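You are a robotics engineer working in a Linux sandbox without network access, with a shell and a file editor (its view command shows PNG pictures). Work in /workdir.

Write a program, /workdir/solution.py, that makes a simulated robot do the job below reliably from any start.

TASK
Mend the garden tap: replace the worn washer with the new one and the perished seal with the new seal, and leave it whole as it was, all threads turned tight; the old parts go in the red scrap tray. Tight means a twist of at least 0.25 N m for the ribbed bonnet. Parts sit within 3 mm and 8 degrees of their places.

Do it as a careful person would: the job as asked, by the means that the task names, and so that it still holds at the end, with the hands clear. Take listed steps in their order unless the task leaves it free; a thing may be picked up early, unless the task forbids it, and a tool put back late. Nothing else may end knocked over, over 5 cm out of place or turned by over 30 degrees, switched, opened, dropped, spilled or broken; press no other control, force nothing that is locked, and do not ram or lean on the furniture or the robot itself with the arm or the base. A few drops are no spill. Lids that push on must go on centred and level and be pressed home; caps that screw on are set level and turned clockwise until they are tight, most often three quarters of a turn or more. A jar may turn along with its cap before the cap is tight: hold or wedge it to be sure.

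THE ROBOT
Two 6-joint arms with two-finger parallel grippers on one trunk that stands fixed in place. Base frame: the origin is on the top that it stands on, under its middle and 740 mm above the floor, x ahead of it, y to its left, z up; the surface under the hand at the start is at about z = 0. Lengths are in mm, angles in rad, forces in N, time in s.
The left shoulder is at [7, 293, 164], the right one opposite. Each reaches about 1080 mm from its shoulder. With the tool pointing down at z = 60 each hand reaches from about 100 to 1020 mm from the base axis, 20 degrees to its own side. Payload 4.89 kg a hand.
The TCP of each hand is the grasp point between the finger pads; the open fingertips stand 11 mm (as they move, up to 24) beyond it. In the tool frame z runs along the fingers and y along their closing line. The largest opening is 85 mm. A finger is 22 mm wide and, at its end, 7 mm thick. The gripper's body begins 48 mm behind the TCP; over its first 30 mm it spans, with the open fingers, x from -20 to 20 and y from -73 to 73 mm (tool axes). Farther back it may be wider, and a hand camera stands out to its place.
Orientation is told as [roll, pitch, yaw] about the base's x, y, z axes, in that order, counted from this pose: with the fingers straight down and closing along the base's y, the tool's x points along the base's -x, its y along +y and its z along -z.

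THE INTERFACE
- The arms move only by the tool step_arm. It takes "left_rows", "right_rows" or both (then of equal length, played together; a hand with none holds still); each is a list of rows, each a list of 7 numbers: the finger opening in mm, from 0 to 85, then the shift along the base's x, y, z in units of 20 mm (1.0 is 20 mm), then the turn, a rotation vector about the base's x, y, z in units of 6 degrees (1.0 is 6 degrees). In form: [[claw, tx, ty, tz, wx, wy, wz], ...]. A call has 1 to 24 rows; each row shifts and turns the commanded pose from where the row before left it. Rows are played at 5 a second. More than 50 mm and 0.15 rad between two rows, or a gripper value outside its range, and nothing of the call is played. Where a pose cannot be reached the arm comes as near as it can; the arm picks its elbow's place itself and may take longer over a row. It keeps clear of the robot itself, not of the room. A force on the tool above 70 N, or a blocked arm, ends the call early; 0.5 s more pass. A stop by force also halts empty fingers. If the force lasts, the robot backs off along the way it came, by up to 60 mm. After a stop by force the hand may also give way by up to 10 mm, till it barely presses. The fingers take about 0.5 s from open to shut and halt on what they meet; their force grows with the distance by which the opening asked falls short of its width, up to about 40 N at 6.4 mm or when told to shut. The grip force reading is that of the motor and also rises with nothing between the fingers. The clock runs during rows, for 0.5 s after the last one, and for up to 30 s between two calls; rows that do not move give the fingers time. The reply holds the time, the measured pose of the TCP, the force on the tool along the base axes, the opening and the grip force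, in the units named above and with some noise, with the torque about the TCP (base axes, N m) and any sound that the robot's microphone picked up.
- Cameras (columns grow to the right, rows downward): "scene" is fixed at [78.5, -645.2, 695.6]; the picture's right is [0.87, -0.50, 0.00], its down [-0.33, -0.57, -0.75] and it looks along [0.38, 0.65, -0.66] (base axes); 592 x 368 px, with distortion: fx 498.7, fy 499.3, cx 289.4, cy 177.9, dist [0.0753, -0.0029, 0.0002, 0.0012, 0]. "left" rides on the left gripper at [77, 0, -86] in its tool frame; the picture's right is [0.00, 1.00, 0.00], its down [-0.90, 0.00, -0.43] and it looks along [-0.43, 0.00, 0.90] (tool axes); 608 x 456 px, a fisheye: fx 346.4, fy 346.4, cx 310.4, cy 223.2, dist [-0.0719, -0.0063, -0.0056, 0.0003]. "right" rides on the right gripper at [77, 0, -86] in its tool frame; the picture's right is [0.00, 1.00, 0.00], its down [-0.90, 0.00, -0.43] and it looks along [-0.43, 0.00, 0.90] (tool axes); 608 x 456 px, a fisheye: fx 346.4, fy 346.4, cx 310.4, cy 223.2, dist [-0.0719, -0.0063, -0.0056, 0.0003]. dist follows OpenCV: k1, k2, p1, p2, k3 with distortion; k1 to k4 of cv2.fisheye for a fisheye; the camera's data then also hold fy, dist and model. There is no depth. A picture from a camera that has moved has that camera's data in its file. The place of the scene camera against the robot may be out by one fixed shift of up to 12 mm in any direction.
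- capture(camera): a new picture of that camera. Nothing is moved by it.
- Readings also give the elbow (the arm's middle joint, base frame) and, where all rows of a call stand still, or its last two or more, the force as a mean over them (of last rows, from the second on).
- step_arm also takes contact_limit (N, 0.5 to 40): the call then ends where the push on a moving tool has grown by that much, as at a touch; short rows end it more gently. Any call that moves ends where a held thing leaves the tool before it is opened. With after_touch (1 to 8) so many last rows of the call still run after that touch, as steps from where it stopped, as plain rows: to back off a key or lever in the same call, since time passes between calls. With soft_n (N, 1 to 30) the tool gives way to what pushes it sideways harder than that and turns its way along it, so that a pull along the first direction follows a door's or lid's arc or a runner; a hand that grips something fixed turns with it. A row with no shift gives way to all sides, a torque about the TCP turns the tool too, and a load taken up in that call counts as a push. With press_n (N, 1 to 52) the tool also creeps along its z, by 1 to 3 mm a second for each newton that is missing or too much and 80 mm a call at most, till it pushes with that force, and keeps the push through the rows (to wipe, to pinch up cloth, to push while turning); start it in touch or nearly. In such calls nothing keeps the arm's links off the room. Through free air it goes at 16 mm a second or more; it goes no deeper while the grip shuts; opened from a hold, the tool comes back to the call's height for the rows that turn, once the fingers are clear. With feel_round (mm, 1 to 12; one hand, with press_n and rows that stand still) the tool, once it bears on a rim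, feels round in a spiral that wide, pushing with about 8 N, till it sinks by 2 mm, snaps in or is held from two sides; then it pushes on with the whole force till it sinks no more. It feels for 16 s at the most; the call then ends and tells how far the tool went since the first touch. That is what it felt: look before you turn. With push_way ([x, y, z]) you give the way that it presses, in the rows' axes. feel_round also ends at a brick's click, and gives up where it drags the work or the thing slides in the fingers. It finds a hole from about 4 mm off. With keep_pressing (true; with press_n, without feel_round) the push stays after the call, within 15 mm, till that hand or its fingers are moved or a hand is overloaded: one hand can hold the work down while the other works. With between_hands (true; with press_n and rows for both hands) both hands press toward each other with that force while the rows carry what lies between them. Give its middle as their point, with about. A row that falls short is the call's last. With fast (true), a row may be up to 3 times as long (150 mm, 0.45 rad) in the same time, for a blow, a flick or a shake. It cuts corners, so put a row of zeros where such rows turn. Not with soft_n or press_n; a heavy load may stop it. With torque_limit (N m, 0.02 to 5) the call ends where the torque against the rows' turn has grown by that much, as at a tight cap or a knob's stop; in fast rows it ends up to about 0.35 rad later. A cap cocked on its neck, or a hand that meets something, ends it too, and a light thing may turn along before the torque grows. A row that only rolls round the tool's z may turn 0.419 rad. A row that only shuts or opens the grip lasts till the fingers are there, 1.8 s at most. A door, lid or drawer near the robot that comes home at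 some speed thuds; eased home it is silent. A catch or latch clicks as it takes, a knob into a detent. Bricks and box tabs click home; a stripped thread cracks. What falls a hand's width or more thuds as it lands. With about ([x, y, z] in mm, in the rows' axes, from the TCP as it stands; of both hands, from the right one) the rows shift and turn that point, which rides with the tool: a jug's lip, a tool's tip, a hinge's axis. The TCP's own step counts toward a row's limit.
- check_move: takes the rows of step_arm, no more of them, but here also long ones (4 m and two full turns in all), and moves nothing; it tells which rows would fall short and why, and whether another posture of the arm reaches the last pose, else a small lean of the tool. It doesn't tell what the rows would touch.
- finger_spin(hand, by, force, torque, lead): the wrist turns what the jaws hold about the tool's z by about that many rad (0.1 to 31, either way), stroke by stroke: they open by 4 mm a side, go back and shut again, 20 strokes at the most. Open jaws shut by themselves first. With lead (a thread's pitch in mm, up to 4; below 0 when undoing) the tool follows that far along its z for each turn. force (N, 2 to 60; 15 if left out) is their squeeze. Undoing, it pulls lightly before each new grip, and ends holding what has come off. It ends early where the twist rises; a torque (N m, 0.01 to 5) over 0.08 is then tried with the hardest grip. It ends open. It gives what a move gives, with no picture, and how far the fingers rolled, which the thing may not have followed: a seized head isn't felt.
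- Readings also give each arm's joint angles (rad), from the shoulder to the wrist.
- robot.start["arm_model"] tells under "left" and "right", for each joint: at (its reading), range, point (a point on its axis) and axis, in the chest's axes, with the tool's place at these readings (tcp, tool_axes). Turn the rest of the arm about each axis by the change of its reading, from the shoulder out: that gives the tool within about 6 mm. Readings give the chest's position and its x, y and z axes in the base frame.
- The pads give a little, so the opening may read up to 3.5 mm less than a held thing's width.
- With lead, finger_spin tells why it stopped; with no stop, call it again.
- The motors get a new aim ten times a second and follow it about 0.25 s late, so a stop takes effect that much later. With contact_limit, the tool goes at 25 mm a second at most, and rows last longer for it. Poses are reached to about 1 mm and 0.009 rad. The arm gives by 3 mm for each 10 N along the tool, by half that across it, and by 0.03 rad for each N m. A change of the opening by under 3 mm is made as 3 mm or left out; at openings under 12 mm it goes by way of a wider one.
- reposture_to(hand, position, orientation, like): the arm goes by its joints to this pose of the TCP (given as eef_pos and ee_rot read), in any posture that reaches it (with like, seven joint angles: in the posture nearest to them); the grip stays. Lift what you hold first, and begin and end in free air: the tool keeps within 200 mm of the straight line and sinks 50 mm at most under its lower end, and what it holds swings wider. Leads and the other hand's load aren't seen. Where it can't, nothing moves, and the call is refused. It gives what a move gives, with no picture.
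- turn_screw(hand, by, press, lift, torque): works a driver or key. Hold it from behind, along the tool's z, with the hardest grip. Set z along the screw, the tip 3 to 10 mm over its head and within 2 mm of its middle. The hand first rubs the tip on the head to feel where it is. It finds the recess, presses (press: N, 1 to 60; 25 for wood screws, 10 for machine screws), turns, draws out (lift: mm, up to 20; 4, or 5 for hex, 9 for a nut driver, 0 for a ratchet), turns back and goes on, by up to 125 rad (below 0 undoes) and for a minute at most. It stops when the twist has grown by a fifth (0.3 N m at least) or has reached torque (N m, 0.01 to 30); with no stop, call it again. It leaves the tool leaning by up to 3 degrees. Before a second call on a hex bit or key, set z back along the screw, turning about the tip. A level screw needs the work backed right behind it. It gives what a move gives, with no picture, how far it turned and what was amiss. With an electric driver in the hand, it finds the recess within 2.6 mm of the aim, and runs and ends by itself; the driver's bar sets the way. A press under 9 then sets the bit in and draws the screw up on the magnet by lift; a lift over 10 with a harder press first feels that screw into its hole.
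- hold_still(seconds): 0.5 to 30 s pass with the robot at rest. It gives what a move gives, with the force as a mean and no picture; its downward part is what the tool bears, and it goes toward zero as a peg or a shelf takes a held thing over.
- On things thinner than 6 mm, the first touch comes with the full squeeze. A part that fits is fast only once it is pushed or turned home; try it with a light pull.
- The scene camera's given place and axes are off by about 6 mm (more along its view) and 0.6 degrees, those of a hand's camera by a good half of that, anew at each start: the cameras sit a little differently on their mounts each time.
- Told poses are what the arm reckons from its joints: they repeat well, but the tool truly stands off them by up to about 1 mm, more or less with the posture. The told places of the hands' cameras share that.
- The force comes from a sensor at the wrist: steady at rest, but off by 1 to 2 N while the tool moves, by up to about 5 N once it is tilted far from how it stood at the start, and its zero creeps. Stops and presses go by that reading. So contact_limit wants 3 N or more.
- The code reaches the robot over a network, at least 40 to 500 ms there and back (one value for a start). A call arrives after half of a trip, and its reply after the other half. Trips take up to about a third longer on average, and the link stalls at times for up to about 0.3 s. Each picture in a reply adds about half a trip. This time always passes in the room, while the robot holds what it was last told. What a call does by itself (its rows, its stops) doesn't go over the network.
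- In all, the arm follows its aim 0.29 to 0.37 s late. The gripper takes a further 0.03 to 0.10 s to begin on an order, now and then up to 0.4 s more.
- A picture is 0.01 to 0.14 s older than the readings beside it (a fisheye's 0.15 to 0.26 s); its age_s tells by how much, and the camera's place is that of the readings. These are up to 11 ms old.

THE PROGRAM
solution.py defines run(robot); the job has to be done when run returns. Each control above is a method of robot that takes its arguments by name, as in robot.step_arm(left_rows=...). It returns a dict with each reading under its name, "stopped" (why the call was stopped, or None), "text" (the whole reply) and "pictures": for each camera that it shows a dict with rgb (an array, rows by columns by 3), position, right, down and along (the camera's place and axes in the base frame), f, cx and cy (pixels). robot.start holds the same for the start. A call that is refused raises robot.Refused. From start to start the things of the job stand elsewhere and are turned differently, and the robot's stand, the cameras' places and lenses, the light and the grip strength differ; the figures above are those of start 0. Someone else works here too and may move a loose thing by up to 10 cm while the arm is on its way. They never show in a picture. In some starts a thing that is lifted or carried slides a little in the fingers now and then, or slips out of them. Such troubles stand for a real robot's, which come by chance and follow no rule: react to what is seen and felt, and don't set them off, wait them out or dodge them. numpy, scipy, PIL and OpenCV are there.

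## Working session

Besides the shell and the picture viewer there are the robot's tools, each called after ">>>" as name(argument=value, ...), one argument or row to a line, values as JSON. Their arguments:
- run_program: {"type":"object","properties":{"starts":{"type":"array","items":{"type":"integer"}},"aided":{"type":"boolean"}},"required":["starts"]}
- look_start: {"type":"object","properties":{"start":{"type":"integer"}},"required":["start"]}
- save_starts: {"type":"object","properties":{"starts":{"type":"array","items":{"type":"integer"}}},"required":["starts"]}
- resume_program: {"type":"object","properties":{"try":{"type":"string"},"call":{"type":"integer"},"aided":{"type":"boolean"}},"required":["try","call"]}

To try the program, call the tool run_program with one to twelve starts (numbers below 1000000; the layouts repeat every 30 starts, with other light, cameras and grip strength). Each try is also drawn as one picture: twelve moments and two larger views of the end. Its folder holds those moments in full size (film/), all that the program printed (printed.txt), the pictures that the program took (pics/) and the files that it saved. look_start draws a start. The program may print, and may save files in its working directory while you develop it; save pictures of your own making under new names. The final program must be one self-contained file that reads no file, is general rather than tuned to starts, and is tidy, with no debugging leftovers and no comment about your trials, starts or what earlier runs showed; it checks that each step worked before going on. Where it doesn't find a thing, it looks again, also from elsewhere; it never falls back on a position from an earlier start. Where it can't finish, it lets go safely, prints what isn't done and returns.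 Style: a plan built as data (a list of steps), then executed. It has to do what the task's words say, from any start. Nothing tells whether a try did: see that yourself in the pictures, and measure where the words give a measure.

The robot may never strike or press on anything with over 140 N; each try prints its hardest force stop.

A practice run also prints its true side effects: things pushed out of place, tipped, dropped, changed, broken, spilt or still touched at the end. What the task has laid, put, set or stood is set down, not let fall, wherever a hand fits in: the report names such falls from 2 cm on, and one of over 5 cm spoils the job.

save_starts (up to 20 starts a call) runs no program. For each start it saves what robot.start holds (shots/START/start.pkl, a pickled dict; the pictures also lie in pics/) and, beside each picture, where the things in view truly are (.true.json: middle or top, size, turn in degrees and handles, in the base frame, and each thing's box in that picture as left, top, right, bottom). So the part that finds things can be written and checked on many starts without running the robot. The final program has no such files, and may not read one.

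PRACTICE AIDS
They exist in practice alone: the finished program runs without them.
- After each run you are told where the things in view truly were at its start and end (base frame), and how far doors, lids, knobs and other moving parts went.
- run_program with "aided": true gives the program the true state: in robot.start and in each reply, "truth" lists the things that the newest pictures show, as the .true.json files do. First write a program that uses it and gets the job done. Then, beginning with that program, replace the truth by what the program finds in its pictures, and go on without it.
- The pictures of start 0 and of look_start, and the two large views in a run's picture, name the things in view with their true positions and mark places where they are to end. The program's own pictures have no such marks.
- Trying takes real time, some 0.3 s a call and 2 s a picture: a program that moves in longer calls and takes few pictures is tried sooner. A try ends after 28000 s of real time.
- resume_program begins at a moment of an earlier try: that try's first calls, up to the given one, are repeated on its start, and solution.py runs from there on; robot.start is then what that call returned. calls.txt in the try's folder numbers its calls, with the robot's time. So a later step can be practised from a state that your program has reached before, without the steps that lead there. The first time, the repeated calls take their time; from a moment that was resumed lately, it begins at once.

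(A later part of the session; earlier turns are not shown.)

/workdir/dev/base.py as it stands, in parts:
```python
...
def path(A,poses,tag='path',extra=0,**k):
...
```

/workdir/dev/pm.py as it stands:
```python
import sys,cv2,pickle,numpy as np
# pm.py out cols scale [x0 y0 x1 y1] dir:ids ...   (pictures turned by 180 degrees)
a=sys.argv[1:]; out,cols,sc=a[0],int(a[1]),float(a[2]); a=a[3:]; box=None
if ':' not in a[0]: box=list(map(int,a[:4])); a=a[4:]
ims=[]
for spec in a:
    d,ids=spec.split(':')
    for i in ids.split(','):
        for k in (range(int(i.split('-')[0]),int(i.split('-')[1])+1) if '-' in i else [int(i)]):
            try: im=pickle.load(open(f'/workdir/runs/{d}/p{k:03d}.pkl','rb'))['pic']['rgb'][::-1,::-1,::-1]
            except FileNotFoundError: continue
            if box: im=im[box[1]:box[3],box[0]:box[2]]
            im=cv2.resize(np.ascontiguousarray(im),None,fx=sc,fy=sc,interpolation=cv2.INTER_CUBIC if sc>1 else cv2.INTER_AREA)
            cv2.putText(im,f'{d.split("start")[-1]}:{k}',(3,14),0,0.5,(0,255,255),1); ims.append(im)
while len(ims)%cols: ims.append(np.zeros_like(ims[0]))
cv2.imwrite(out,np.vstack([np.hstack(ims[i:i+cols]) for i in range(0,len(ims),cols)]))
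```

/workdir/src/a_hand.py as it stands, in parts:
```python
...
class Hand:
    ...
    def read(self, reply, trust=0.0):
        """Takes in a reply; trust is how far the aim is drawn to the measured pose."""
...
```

View /workdir/v/a.png

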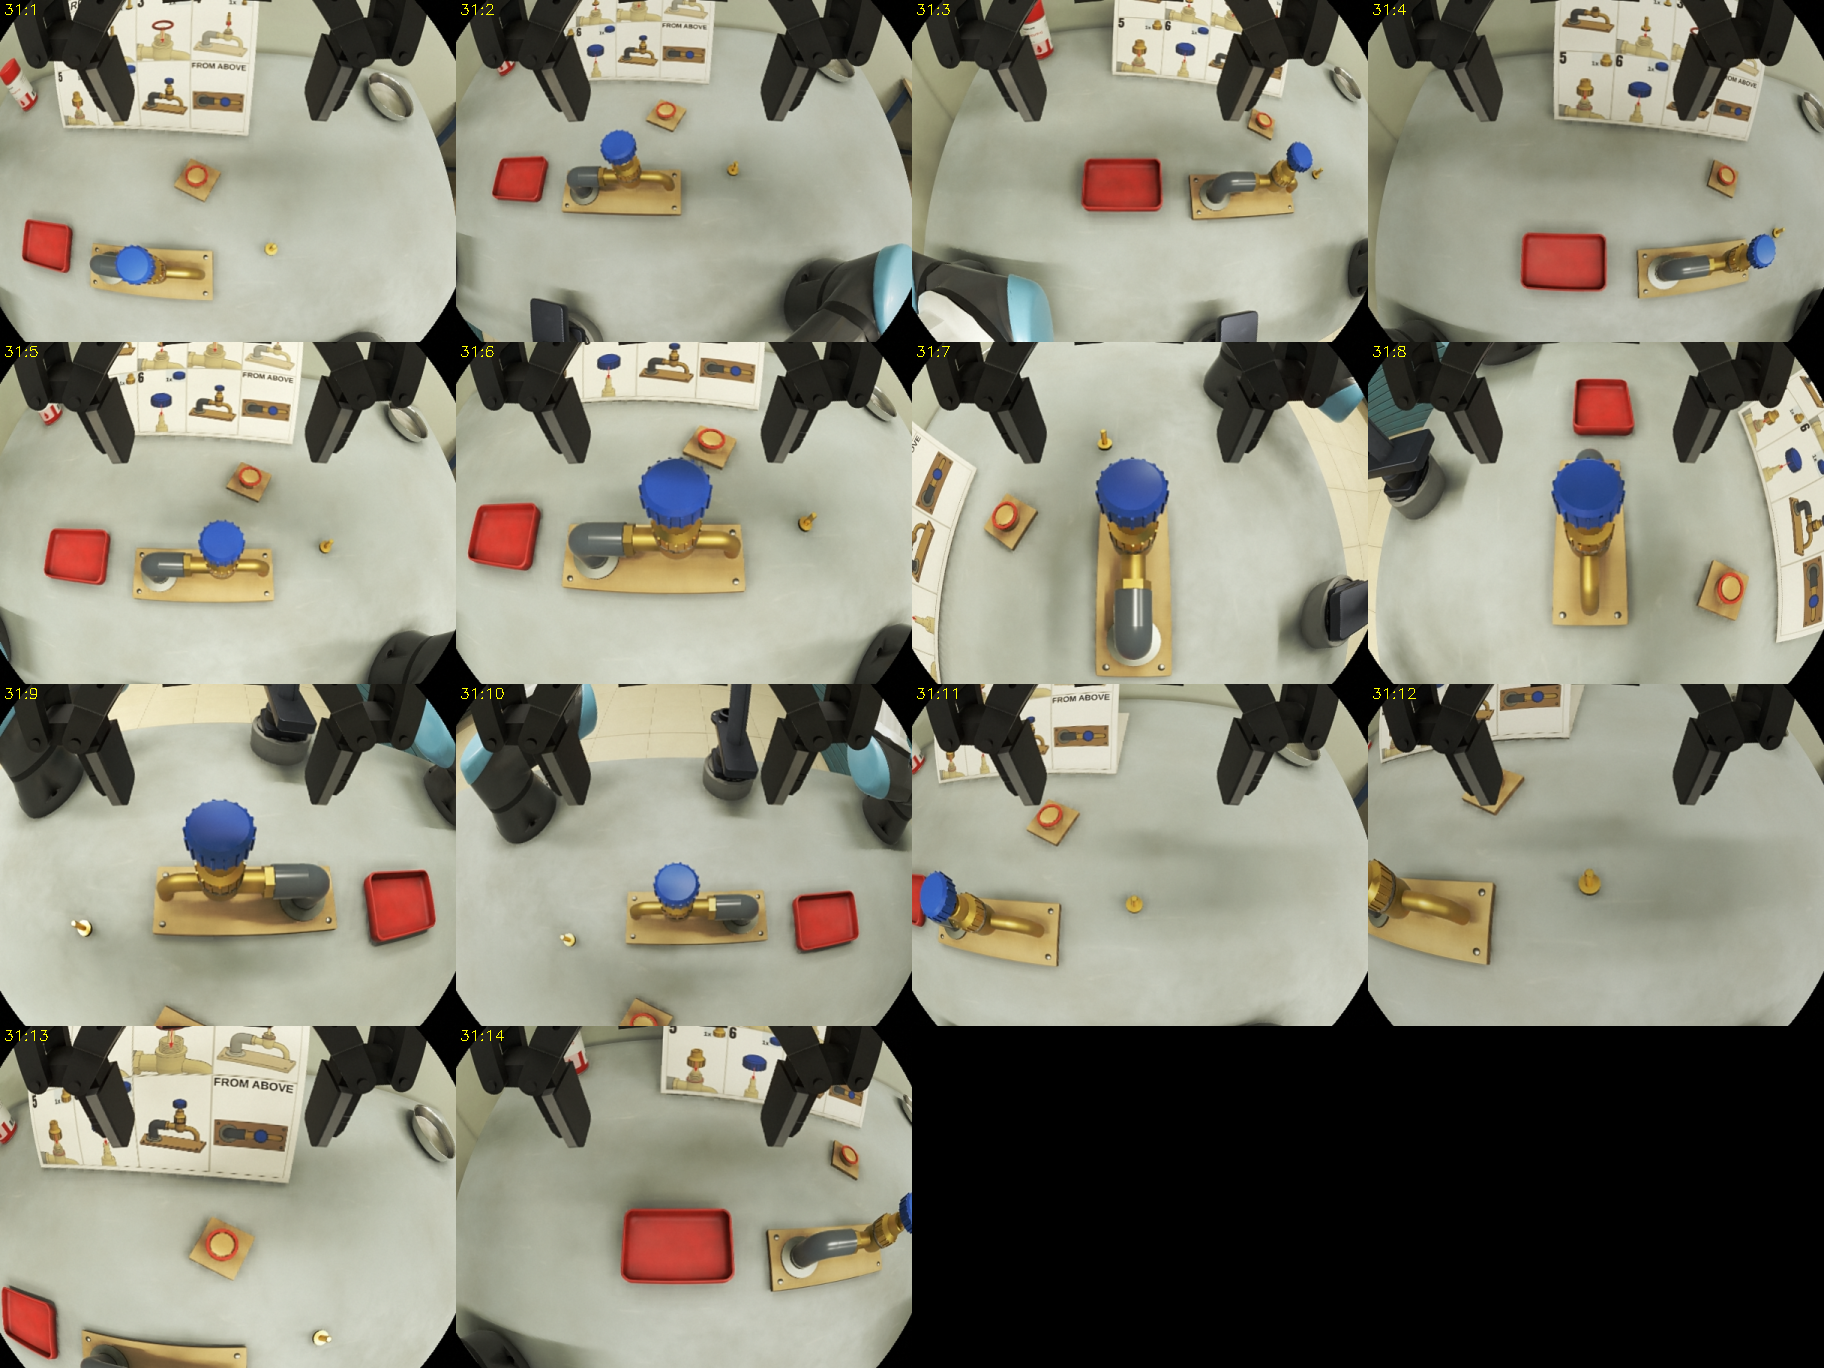

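>>> run_program(
  starts=[33,35,36,38,39,44,45,47,50,58,59],
  aided=true,
)

```text
start 33: the program ran to its end; ended at 46 s after 37 calls; force stops 0; side effects: none; picture: runs/043_start33/film.png
truly, at the start (base frame, mm): new washer middle [141.0, -212.0, 16.0], turned 104.0 degrees; new seal middle [321.0, -153.0, 21.0], turned -57.0 degrees; brass spindle middle [218.0, -100.0, 125.0], turned -90.0 degrees; ribbed bonnet middle [218.0, -100.0, 110.0], turned -90.0 degrees; blue handwheel middle [218.0, -100.0, 152.0], turned -90.0 degrees; perished seal middle [218.0, -100.0, 90.0], turned -90.0 degrees; tap scrap top [238.0, 150.0, 4.0], turned -90.0 degrees; garden tap leaflet middle [513.0, -85.0, 133.0], turned -94.0 degrees; steel parts dish middle [598.0, -620.0, 21.0], turned -90.0 degrees; lid middle [628.0, 380.0, 153.0], turned -90.0 degrees
truly, at the end (base frame, mm): new washer middle [141.0, -212.0, 16.0], turned 104.0 degrees; new seal middle [321.0, -153.0, 21.0], turned -57.0 degrees; brass spindle middle [218.0, -100.0, 125.0], turned -90.0 degrees; ribbed bonnet middle [218.0, -100.0, 110.0], turned -90.0 degrees; blue handwheel middle [218.0, -100.0, 152.0], turned -90.0 degrees; perished seal middle [218.0, -100.0, 90.0], turned -90.0 degrees; tap scrap top [238.0, 150.0, 4.0], turned -90.0 degrees; red scrap tray middle [238.0, 150.0, 11.0], turned -90.0 degrees; garden tap leaflet middle [513.0, -85.0, 133.0], turned -94.0 degrees; single bobbin block middle [321.0, -153.0, 11.0], turned -57.0 degrees

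start 35: the program ran to its end; ended at 57 s after 37 calls; force stops 0; side effects: none; picture: runs/043_start35/film.png
truly, at the start (base frame, mm): new washer middle [347.0, -120.0, 16.0], turned 162.0 degrees; new seal middle [209.0, -248.0, 21.0], turned -114.0 degrees; ribbed bonnet middle [268.0, -100.0, 110.0], turned -90.0 degrees; blue handwheel middle [268.0, -100.0, 152.0], turned -90.0 degrees; perished seal middle [268.0, -100.0, 90.0], turned -90.0 degrees; tap scrap top [288.0, 150.0, 4.0], turned -90.0 degrees; garden tap leaflet middle [566.0, -129.0, 133.0], turned -106.0 degrees; red scrap tray middle [288.0, 150.0, 11.0], turned -90.0 degrees; lid middle [678.0, 380.0, 153.0], turned -90.0 degrees
truly, at the end (base frame, mm): new washer middle [347.0, -120.0, 16.0], turned 162.0 degrees; new seal middle [209.0, -248.0, 21.0], turned -114.0 degrees; brass spindle middle [268.0, -100.0, 125.0], turned -90.0 degrees; ribbed bonnet middle [268.0, -100.0, 110.0], turned -90.0 degrees; blue handwheel middle [268.0, -100.0, 152.0], turned -90.0 degrees; perished seal middle [268.0, -100.0, 90.0], turned -90.0 degrees; tap scrap top [288.0, 150.0, 4.0], turned -90.0 degrees; red scrap tray middle [288.0, 150.0, 11.0], turned -90.0 degrees; garden tap leaflet middle [566.0, -129.0, 133.0], turned -106.0 degrees

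start 36: the program ran to its end; ended at 51 s after 40 calls; force stops 0; side effects: none; picture: runs/043_start36/film.png
truly, at the start (base frame, mm): new washer middle [254.0, -135.0, 16.0], turned -52.0 degrees; new seal middle [240.0, -202.0, 21.0], turned -71.0 degrees; ribbed bonnet middle [218.0, 0.0, 110.0], turned -90.0 degrees; blue handwheel middle [218.0, 0.0, 152.0], turned -90.0 degrees; perished seal middle [218.0, 0.0, 90.0], turned -90.0 degrees; tap scrap top [238.0, 250.0, 4.0], turned -90.0 degrees; lid middle [628.0, 480.0, 153.0], turned -90.0 degrees; garden tap leaflet middle [427.0, 108.0, 133.0], turned -93.0 degrees; penetrating oil can middle [628.0, 480.0, 81.0], turned -90.0 degrees
truly, at the end (base frame, mm): new washer middle [254.0, -135.0, 16.0], turned -52.0 degrees; new seal middle [240.0, -202.0, 21.0], turned -71.0 degrees; brass spindle middle [218.0, 0.0, 125.0], turned -90.0 degrees; ribbed bonnet middle [218.0, 0.0, 110.0], turned -90.0 degrees; blue handwheel middle [218.0, 0.0, 152.0], turned -90.0 degrees; perished seal middle [218.0, 0.0, 90.0], turned -90.0 degrees; tap scrap top [238.0, 250.0, 4.0], turned -90.0 degrees; red scrap tray middle [238.0, 250.0, 11.0], turned -90.0 degrees; garden tap leaflet middle [427.0, 108.0, 133.0], turned -93.0 degrees

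start 38: the program ran to its end; ended at 46 s after 40 calls; force stops 0; side effects: none; picture: runs/043_start38/film.png
truly, at the start (base frame, mm): new washer middle [48.0, -92.0, 16.0], turned -116.0 degrees; new seal middle [286.0, -181.0, 21.0], turned -78.0 degrees; ribbed bonnet middle [268.0, 0.0, 110.0], turned -90.0 degrees; blue handwheel middle [268.0, 0.0, 152.0], turned -90.0 degrees; perished seal middle [268.0, 0.0, 90.0], turned -90.0 degrees; tap scrap top [288.0, 250.0, 4.0], turned -90.0 degrees; garden tap leaflet middle [534.0, -80.0, 133.0], turned -103.0 degrees; lid middle [678.0, 480.0, 153.0], turned -90.0 degrees; penetrating oil can middle [678.0, 480.0, 81.0], turned -90.0 degrees
truly, at the end (base frame, mm): new washer middle [48.0, -92.0, 16.0], turned -116.0 degrees; new seal middle [286.0, -181.0, 21.0], turned -78.0 degrees; brass spindle middle [268.0, 0.0, 125.0], turned -90.0 degrees; ribbed bonnet middle [268.0, 0.0, 110.0], turned -90.0 degrees; blue handwheel middle [268.0, 0.0, 152.0], turned -90.0 degrees; perished seal middle [268.0, 0.0, 90.0], turned -90.0 degrees; tap scrap top [288.0, 250.0, 4.0], turned -90.0 degrees; red scrap tray middle [288.0, 250.0, 11.0], turned -90.0 degrees; garden tap leaflet middle [534.0, -80.0, 133.0], turned -103.0 degrees

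start 39: the program ran to its end; ended at 52 s after 37 calls; force stops 0; side effects: none; picture: runs/043_start39/film.png
truly, at the start (base frame, mm): new washer middle [235.0, -279.0, 16.0], turned -43.0 degrees; new seal middle [168.0, -187.0, 21.0], turned -60.0 degrees; ribbed bonnet middle [168.0, -50.0, 110.0], turned -90.0 degrees; blue handwheel middle [168.0, -50.0, 152.0], turned -90.0 degrees; perished seal middle [168.0, -50.0, 90.0], turned -90.0 degrees; tap scrap top [188.0, 200.0, 4.0], turned -90.0 degrees; steel parts dish middle [548.0, -570.0, 21.0], turned -90.0 degrees; garden tap leaflet middle [386.0, -188.0, 133.0], turned -93.0 degrees
truly, at the end (base frame, mm): new washer middle [235.0, -279.0, 16.0], turned -43.0 degrees; new seal middle [168.0, -187.0, 21.0], turned -60.0 degrees; brass spindle middle [168.0, -50.0, 125.0], turned -90.0 degrees; ribbed bonnet middle [168.0, -50.0, 110.0], turned -90.0 degrees; blue handwheel middle [168.0, -50.0, 152.0], turned -90.0 degrees; perished seal middle [168.0, -50.0, 90.0], turned -90.0 degrees; tap scrap top [188.0, 200.0, 4.0], turned -90.0 degrees; red scrap tray middle [188.0, 200.0, 11.0], turned -90.0 degrees; single bobbin block middle [168.0, -187.0, 11.0], turned -60.0 degrees

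start 44: the program ran to its end; ended at 45 s after 40 calls; force stops 0; side effects: none; picture: runs/043_start44/film.png
truly, at the start (base frame, mm): new washer middle [472.0, -76.0, 16.0], turned 128.0 degrees; new seal middle [305.0, -138.0, 21.0], turned -90.0 degrees; brass spindle middle [268.0, 0.0, 125.0], turned -90.0 degrees; ribbed bonnet middle [268.0, 0.0, 110.0], turned -90.0 degrees; blue handwheel middle [268.0, 0.0, 152.0], turned -90.0 degrees; perished seal middle [268.0, 0.0, 90.0], turned -90.0 degrees; tap scrap top [288.0, 250.0, 4.0], turned -90.0 degrees; garden tap leaflet middle [611.0, -72.0, 133.0], turned -87.0 degrees; lid middle [678.0, 480.0, 153.0], turned -90.0 degrees; penetrating oil can middle [678.0, 480.0, 81.0], turned -90.0 degrees; single bobbin block middle [305.0, -138.0, 11.0], turned -90.0 degrees; red scrap tray middle [288.0, 250.0, 11.0], turned -90.0 degrees
truly, at the end (base frame, mm): new washer middle [472.0, -76.0, 16.0], turned 128.0 degrees; new seal middle [305.0, -138.0, 21.0], turned -90.0 degrees; brass spindle middle [268.0, 0.0, 125.0], turned -90.0 degrees; ribbed bonnet middle [268.0, 0.0, 110.0], turned -90.0 degrees; blue handwheel middle [268.0, 0.0, 152.0], turned -90.0 degrees; perished seal middle [268.0, 0.0, 90.0], turned -90.0 degrees; tap scrap top [288.0, 250.0, 4.0], turned -90.0 degrees; red scrap tray middle [288.0, 250.0, 11.0], turned -90.0 degrees; single bobbin block middle [305.0, -138.0, 11.0], turned -90.0 degrees

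start 45: the program ran to its end; ended at 45 s after 37 calls; force stops 0; side effects: none; picture: runs/043_start45/film.png
truly, at the start (base frame, mm): new washer middle [186.0, -113.0, 16.0], turned 81.0 degrees; new seal middle [338.0, -335.0, 21.0], turned -106.0 degrees; brass spindle middle [268.0, -150.0, 125.0], turned -90.0 degrees; ribbed bonnet middle [268.0, -150.0, 110.0], turned -90.0 degrees; blue handwheel middle [268.0, -150.0, 152.0], turned -90.0 degrees; perished seal middle [268.0, -150.0, 90.0], turned -90.0 degrees; tap scrap top [288.0, 100.0, 4.0], turned -90.0 degrees; garden tap leaflet middle [578.0, -227.0, 133.0], turned -77.0 degrees
truly, at the end (base frame, mm): new washer middle [186.0, -113.0, 16.0], turned 81.0 degrees; new seal middle [338.0, -335.0, 21.0], turned -106.0 degrees; brass spindle middle [268.0, -150.0, 125.0], turned -90.0 degrees; ribbed bonnet middle [268.0, -150.0, 110.0], turned -90.0 degrees; blue handwheel middle [268.0, -150.0, 152.0], turned -90.0 degrees; perished seal middle [268.0, -150.0, 90.0], turned -90.0 degrees; tap scrap top [288.0, 100.0, 4.0], turned -90.0 degrees; red scrap tray middle [288.0, 100.0, 11.0], turned -90.0 degrees

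start 47: the program ran to its end; ended at 44 s after 37 calls; force stops 0; side effects: none; picture: runs/043_start47/film.png
truly, at the start (base frame, mm): new washer middle [94.0, -210.0, 16.0], turned -29.0 degrees; new seal middle [220.0, -211.0, 21.0], turned -91.0 degrees; brass spindle middle [218.0, -50.0, 125.0], turned -90.0 degrees; ribbed bonnet middle [218.0, -50.0, 110.0], turned -90.0 degrees; blue handwheel middle [218.0, -50.0, 152.0], turned -90.0 degrees; perished seal middle [218.0, -50.0, 90.0], turned -90.0 degrees; tap scrap top [238.0, 200.0, 4.0], turned -90.0 degrees; garden tap leaflet middle [502.0, -177.0, 133.0], turned -96.0 degrees; lid middle [628.0, 430.0, 153.0], turned -90.0 degrees
truly, at the end (base frame, mm): new washer middle [94.0, -210.0, 16.0], turned -29.0 degrees; new seal middle [220.0, -211.0, 21.0], turned -91.0 degrees; brass spindle middle [218.0, -50.0, 125.0], turned -90.0 degrees; ribbed bonnet middle [218.0, -50.0, 110.0], turned -90.0 degrees; blue handwheel middle [218.0, -50.0, 152.0], turned -90.0 degrees; perished seal middle [218.0, -50.0, 90.0], turned -90.0 degrees; tap scrap top [238.0, 200.0, 4.0], turned -90.0 degrees; red scrap tray middle [238.0, 200.0, 11.0], turned -90.0 degrees

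start 50: the program ran to its end; ended at 51 s after 40 calls; force stops 0; side effects: none; picture: runs/043_start50/film.png
truly, at the start (base frame, mm): new washer middle [369.0, -137.0, 16.0], turned 108.0 degrees; new seal middle [223.0, -263.0, 21.0], turned -81.0 degrees; ribbed bonnet middle [268.0, -50.0, 110.0], turned -90.0 degrees; blue handwheel middle [268.0, -50.0, 152.0], turned -90.0 degrees; perished seal middle [268.0, -50.0, 90.0], turned -90.0 degrees; tap scrap top [288.0, 200.0, 4.0], turned -90.0 degrees; garden tap leaflet middle [615.0, -90.0, 133.0], turned -84.0 degrees
truly, at the end (base frame, mm): new washer middle [369.0, -137.0, 16.0], turned 108.0 degrees; new seal middle [223.0, -263.0, 21.0], turned -81.0 degrees; brass spindle middle [268.0, -50.0, 125.0], turned -90.0 degrees; ribbed bonnet middle [268.0, -50.0, 110.0], turned -90.0 degrees; blue handwheel middle [268.0, -50.0, 152.0], turned -90.0 degrees; perished seal middle [268.0, -50.0, 90.0], turned -90.0 degrees; tap scrap top [288.0, 200.0, 4.0], turned -90.0 degrees; red scrap tray middle [288.0, 200.0, 11.0], turned -90.0 degrees

start 58: the program ran to its end; ended at 65 s after 37 calls; force stops 0; side effects: none; picture: runs/043_start58/film.png
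truly, at the start (base frame, mm): new washer middle [184.0, -303.0, 16.0], turned -76.0 degrees; new seal middle [442.0, -105.0, 21.0], turned -52.0 degrees; ribbed bonnet middle [268.0, -50.0, 110.0], turned -90.0 degrees; blue handwheel middle [268.0, -50.0, 152.0], turned -90.0 degrees; perished seal middle [268.0, -50.0, 90.0], turned -90.0 degrees; tap scrap top [288.0, 200.0, 4.0], turned -90.0 degrees; garden tap leaflet middle [619.0, -91.0, 133.0], turned -91.0 degrees; single bobbin block middle [442.0, -105.0, 11.0], turned -52.0 degrees; lid middle [678.0, 430.0, 153.0], turned -90.0 degrees
truly, at the end (base frame, mm): new washer middle [184.0, -303.0, 16.0], turned -76.0 degrees; new seal middle [442.0, -105.0, 21.0], turned -52.0 degrees; brass spindle middle [268.0, -50.0, 125.0], turned -90.0 degrees; ribbed bonnet middle [268.0, -50.0, 110.0], turned -90.0 degrees; blue handwheel middle [268.0, -50.0, 152.0], turned -90.0 degrees; perished seal middle [268.0, -50.0, 90.0], turned -90.0 degrees; tap scrap top [288.0, 200.0, 4.0], turned -90.0 degrees; red scrap tray middle [288.0, 200.0, 11.0], turned -90.0 degrees; single bobbin block middle [442.0, -105.0, 11.0], turned -52.0 degrees

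start 59: the program ran to its end; ended at 48 s after 40 calls; force stops 0; side effects: none; picture: runs/043_start59/film.png
truly, at the start (base frame, mm): new washer middle [397.0, -203.0, 16.0], turned 33.0 degrees; new seal middle [237.0, -329.0, 21.0], turned -128.0 degrees; brass spindle middle [218.0, -150.0, 125.0], turned -90.0 degrees; ribbed bonnet middle [218.0, -150.0, 110.0], turned -90.0 degrees; blue handwheel middle [218.0, -150.0, 152.0], turned -90.0 degrees; perished seal middle [218.0, -150.0, 90.0], turned -90.0 degrees; tap scrap top [311.0, -141.0, 4.0], turned 85.0 degrees; garden tap leaflet middle [578.0, -84.0, 133.0], turned -82.0 degrees; red scrap tray middle [311.0, -141.0, 11.0], turned 85.0 degrees; steel parts dish middle [598.0, -670.0, 21.0], turned -90.0 degrees
truly, at the end (base frame, mm): new washer middle [397.0, -203.0, 16.0], turned 33.0 degrees; new seal middle [237.0, -329.0, 21.0], turned -128.0 degrees; ribbed bonnet middle [218.0, -150.0, 110.0], turned -90.0 degrees; blue handwheel middle [218.0, -150.0, 152.0], turned -90.0 degrees; perished seal middle [218.0, -150.0, 90.0], turned -90.0 degrees; tap scrap top [311.0, -141.0, 4.0], turned 85.0 degrees; red scrap tray middle [311.0, -141.0, 11.0], turned 85.0 degrees; single bobbin block middle [237.0, -329.0, 11.0], turned -128.0 degrees; garden tap leaflet middle [578.0, -84.0, 133.0], turned -82.0 degrees
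```

```bash
cd /workdir; grep -h -E "reach|stopp|Error" runs/043*/log.txt | cut -c1-220; python dev/pm.py v/a.png 6 0.5 $(for d in runs/043*; do echo $(basename $d):1,2,11; done)
```

```text
  #1 step5 t2 [558.5, 48.0, 564.0] [-0.003, -0.005, 0.0] F [0.0, 0.1, 0.1] Tz -0.01 w 85.2  ['left hand out of reach, approached as far as the arm can: row 5 (row 5: joint 3 at its end (1 is at the should']
  #1 step4 t2 [474.1, -27.9, 573.0] [-0.002, -0.005, 0.002] F [0.4, 0.0, 0.1] Tz -0.03 w 85.3  ['left hand out of reach, approached as far as the arm can: row 4 (row 4: joint 3 at its end (1 is at the should']
  #1 step6 t2 [559.7, 28.8, 553.8] [-0.003, -0.005, 0.0] F [-0.4, -0.1, -0.7] Tz -0.03 w 85.2  ['left hand out of reach, approached as far as the arm can: row 5 (row 5: joint 3 at its end (1 is at the should']
  #1 step6 t2 [555.0, 79.1, 579.6] [-0.001, -0.003, 0.0] F [0.3, -0.3, 0.1] Tz -0.01 w 85.2  ['left hand out of reach, approached as far as the arm can: row 6 (row 6: joint 3 at its end (1 is at the should']
  #32 step7 t56 [195.9, -266.6, 230.0] [0.185, -0.19, -0.021] F [-1.2, 1.3, 0.5] Tz -0.06 w 85.2  ["right hand out of reach, approached as far as the arm can: row 6 (row 6: the arm would meet the robot's body; "]
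```

View /workdir/v/a.png

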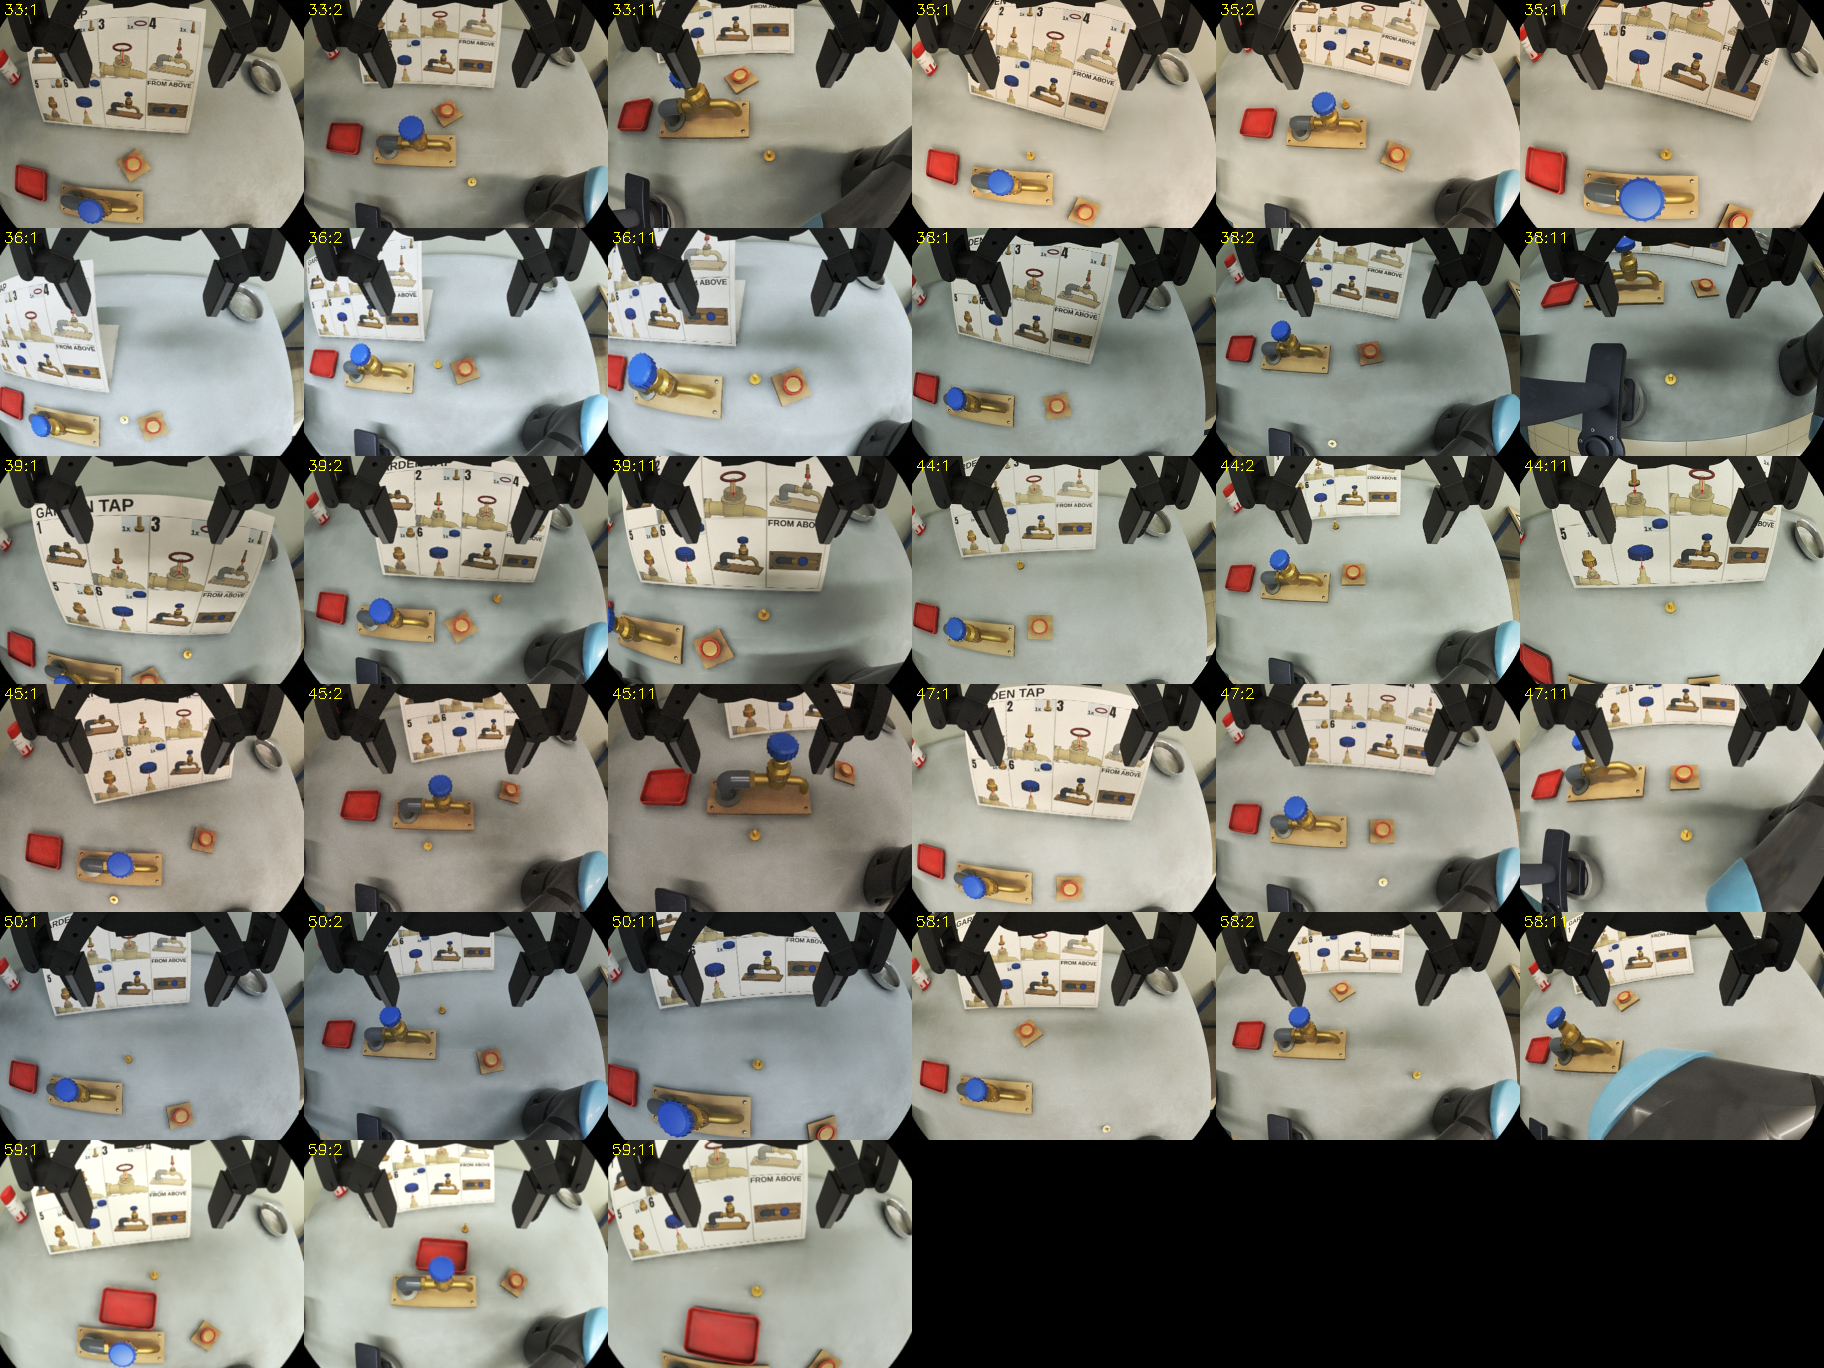

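```bash
cd /workdir; cat > src/b_view.py <<'EOF'


class View:
    """One picture of the hand's camera, balanced so that the bench is neutral grey."""

    def __init__(self, picture, mount):
        self.picture = picture
        self.lens = (np.array([picture["f"], picture["fy"]]), np.array([picture["cx"], picture["cy"]]))
        self.remount(mount)
        raw = cv2.GaussianBlur(picture["rgb"].astype(np.float32), (0, 0), 0.7)
        top, low = raw.max(axis=2), raw.min(axis=2)
        plain = (top > 0.5 * np.percentile(top, 80)) & (top - low < 0.3 * top) & (top < 250)
        plain[:len(plain) // 8] = plain[-len(plain) // 3:] = False
        self.rgb = raw / np.median(raw[plain] if plain.any() else raw.reshape(-1, 3), axis=0)
        self.light = self.rgb.max(axis=2)
        self.masks = {}

    def remount(self, mount):
        """Applies a correction of the camera's mount: a shift and a turn in its own axes."""
        told = np.array([self.picture[key] for key in ("right", "down", "along")], float).T
        self.origin = np.array(self.picture["position"]) + told @ mount[:3]
        self.axes = told @ Rotation.from_rotvec(mount[3:]).as_matrix()

    def bend(self, angle):
        return angle * np.polyval([*self.picture["dist"][::-1], 1.0], angle * angle)

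    def project(self, points):
        local = (np.asarray(points, float) - self.origin) @ self.axes
        side = np.maximum(np.hypot(local[..., 0], local[..., 1]), 1e-9)
        angle = np.arctan2(side, local[..., 2])
        bent = np.where(angle < 1.2, self.bend(angle), angle)
        return local[..., :2] * (bent / side)[..., None] * self.lens[0] + self.lens[1]

    def on_level(self, pixels, z):
        """The points at height z that these pixels show."""
        flat = (np.asarray(pixels, float) - self.lens[1]) / self.lens[0]
        bent = np.maximum(np.linalg.norm(flat, axis=-1, keepdims=True), 1e-9)
        angles = np.linspace(0, 1.2, 400)
        angle = np.interp(bent, self.bend(angles), angles)
        rays = np.concatenate([flat / bent * np.sin(angle), np.cos(angle)], axis=-1) @ self.axes.T
        return self.origin + rays * (z - self.origin[2]) / np.minimum(rays[..., 2:], -1e-3)

    def mask(self, colour):
        if colour not in self.masks:
            self.masks[colour] = self.classify(colour)
        return self.masks[colour]

    def classify(self, colour):
        red, green, blue = np.moveaxis(self.rgb, 2, 0)
        scale = self.light + 0.15
        redness = (red - green - 0.8 * np.maximum(green - blue, 0)) / scale
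        if colour == "red":
            return redness > 0.17
        if colour == "blue":
            return (blue - green) / scale > 0.13
        if colour == "green":
            return ((green - red) / scale > 0.12) & (green > 0.95 * blue)
        if colour == "brass":
            brass = ((red + green) / 2 - blue > 0.2 * scale) & (redness < 0.17)
            return ndimage.binary_fill_holes(brass) & (brass | (self.light > 1.0))
        if colour == "dark":
            return self.light < 0.4
EOF
cat > dev/vl.py <<'EOF'
import sys,glob,pickle,os
for _f in sorted(glob.glob('/workdir/src/[a-c]_*.py')): exec(compile(open(_f).read(),_f,'exec'))
np.set_printoptions(suppress=True,precision=2,linewidth=200)
def load(d,k):
    f=f'/workdir/runs/{d}/p{k:03d}.pkl' if isinstance(k,int) else f'/workdir/runs/{d}/{k}.pkl'
    r=pickle.load(open(f,'rb')); r['T']={t['name']:t for t in (r['truth'] or [])}; return r
def paint(v,cols=('brass','red','blue','green','dark')):
    C={'brass':(0,200,255),'red':(0,0,255),'blue':(255,0,0),'green':(0,200,0),'dark':(0,0,0)}
    im=np.full(v.rgb.shape,170,np.uint8)
    for c in cols[::-1]: im[v.mask(c)]=C[c]
    return im
def bgr(v): return np.clip(v.rgb[...,::-1]*160,0,255).astype(np.uint8)
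def sheet(ims,cols,out='/workdir/v/a.png'):
    H=max(i.shape[0] for i in ims);W=max(i.shape[1] for i in ims)
    ims=[cv2.copyMakeBorder(i,0,H-i.shape[0],0,W-i.shape[1],0) for i in ims]
    while len(ims)%cols: ims.append(np.zeros_like(ims[0]))
    cv2.imwrite(out,np.vstack([np.hstack(ims[i:i+cols]) for i in range(0,len(ims),cols)]))
def around(v,im,p,half=30,sc=3):
    u=v.project(p).round().astype(int); im=cv2.copyMakeBorder(im,half,half,half,half,0)
    u=np.clip(u,0,[607,455]); return cv2.resize(im[u[1]:u[1]+2*half,u[0]:u[0]+2*half][::-1,::-1].copy(),None,fx=sc,fy=sc,interpolation=cv2.INTER_NEAREST)
DS=[os.path.basename(d) for d in sorted(glob.glob('/workdir/runs/04[23]_*'))]
EOF
cat > dev/t1.py <<'EOF'
exec(open('/workdir/dev/vl.py').read())
rows=[[] for _ in range(10)]
for d in DS:
    n=len(glob.glob(f'/workdir/runs/{d}/p*.pkl'))
    for j,(k,name,half,sc) in enumerate([(2,'new washer',15,5),(11,'new washer',18.75,4),(2,'new seal',25,3),(n-1,'new seal',37.5,2),(9,'blue handwheel',75,1)]):
        r=load(d,k); v=View(r['pic'],np.zeros(6)); T={**load(d,2)['T'],**r['T']}
        p=np.array(T[name]['centre'],float)
        rows[2*j].append(around(v,bgr(v),p,int(half),sc)); rows[2*j+1].append(around(v,paint(v),p,int(half),sc))
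sheet(sum(rows,[]),len(DS))
EOF
python dev/t1.py
```

```text
(no output)
```

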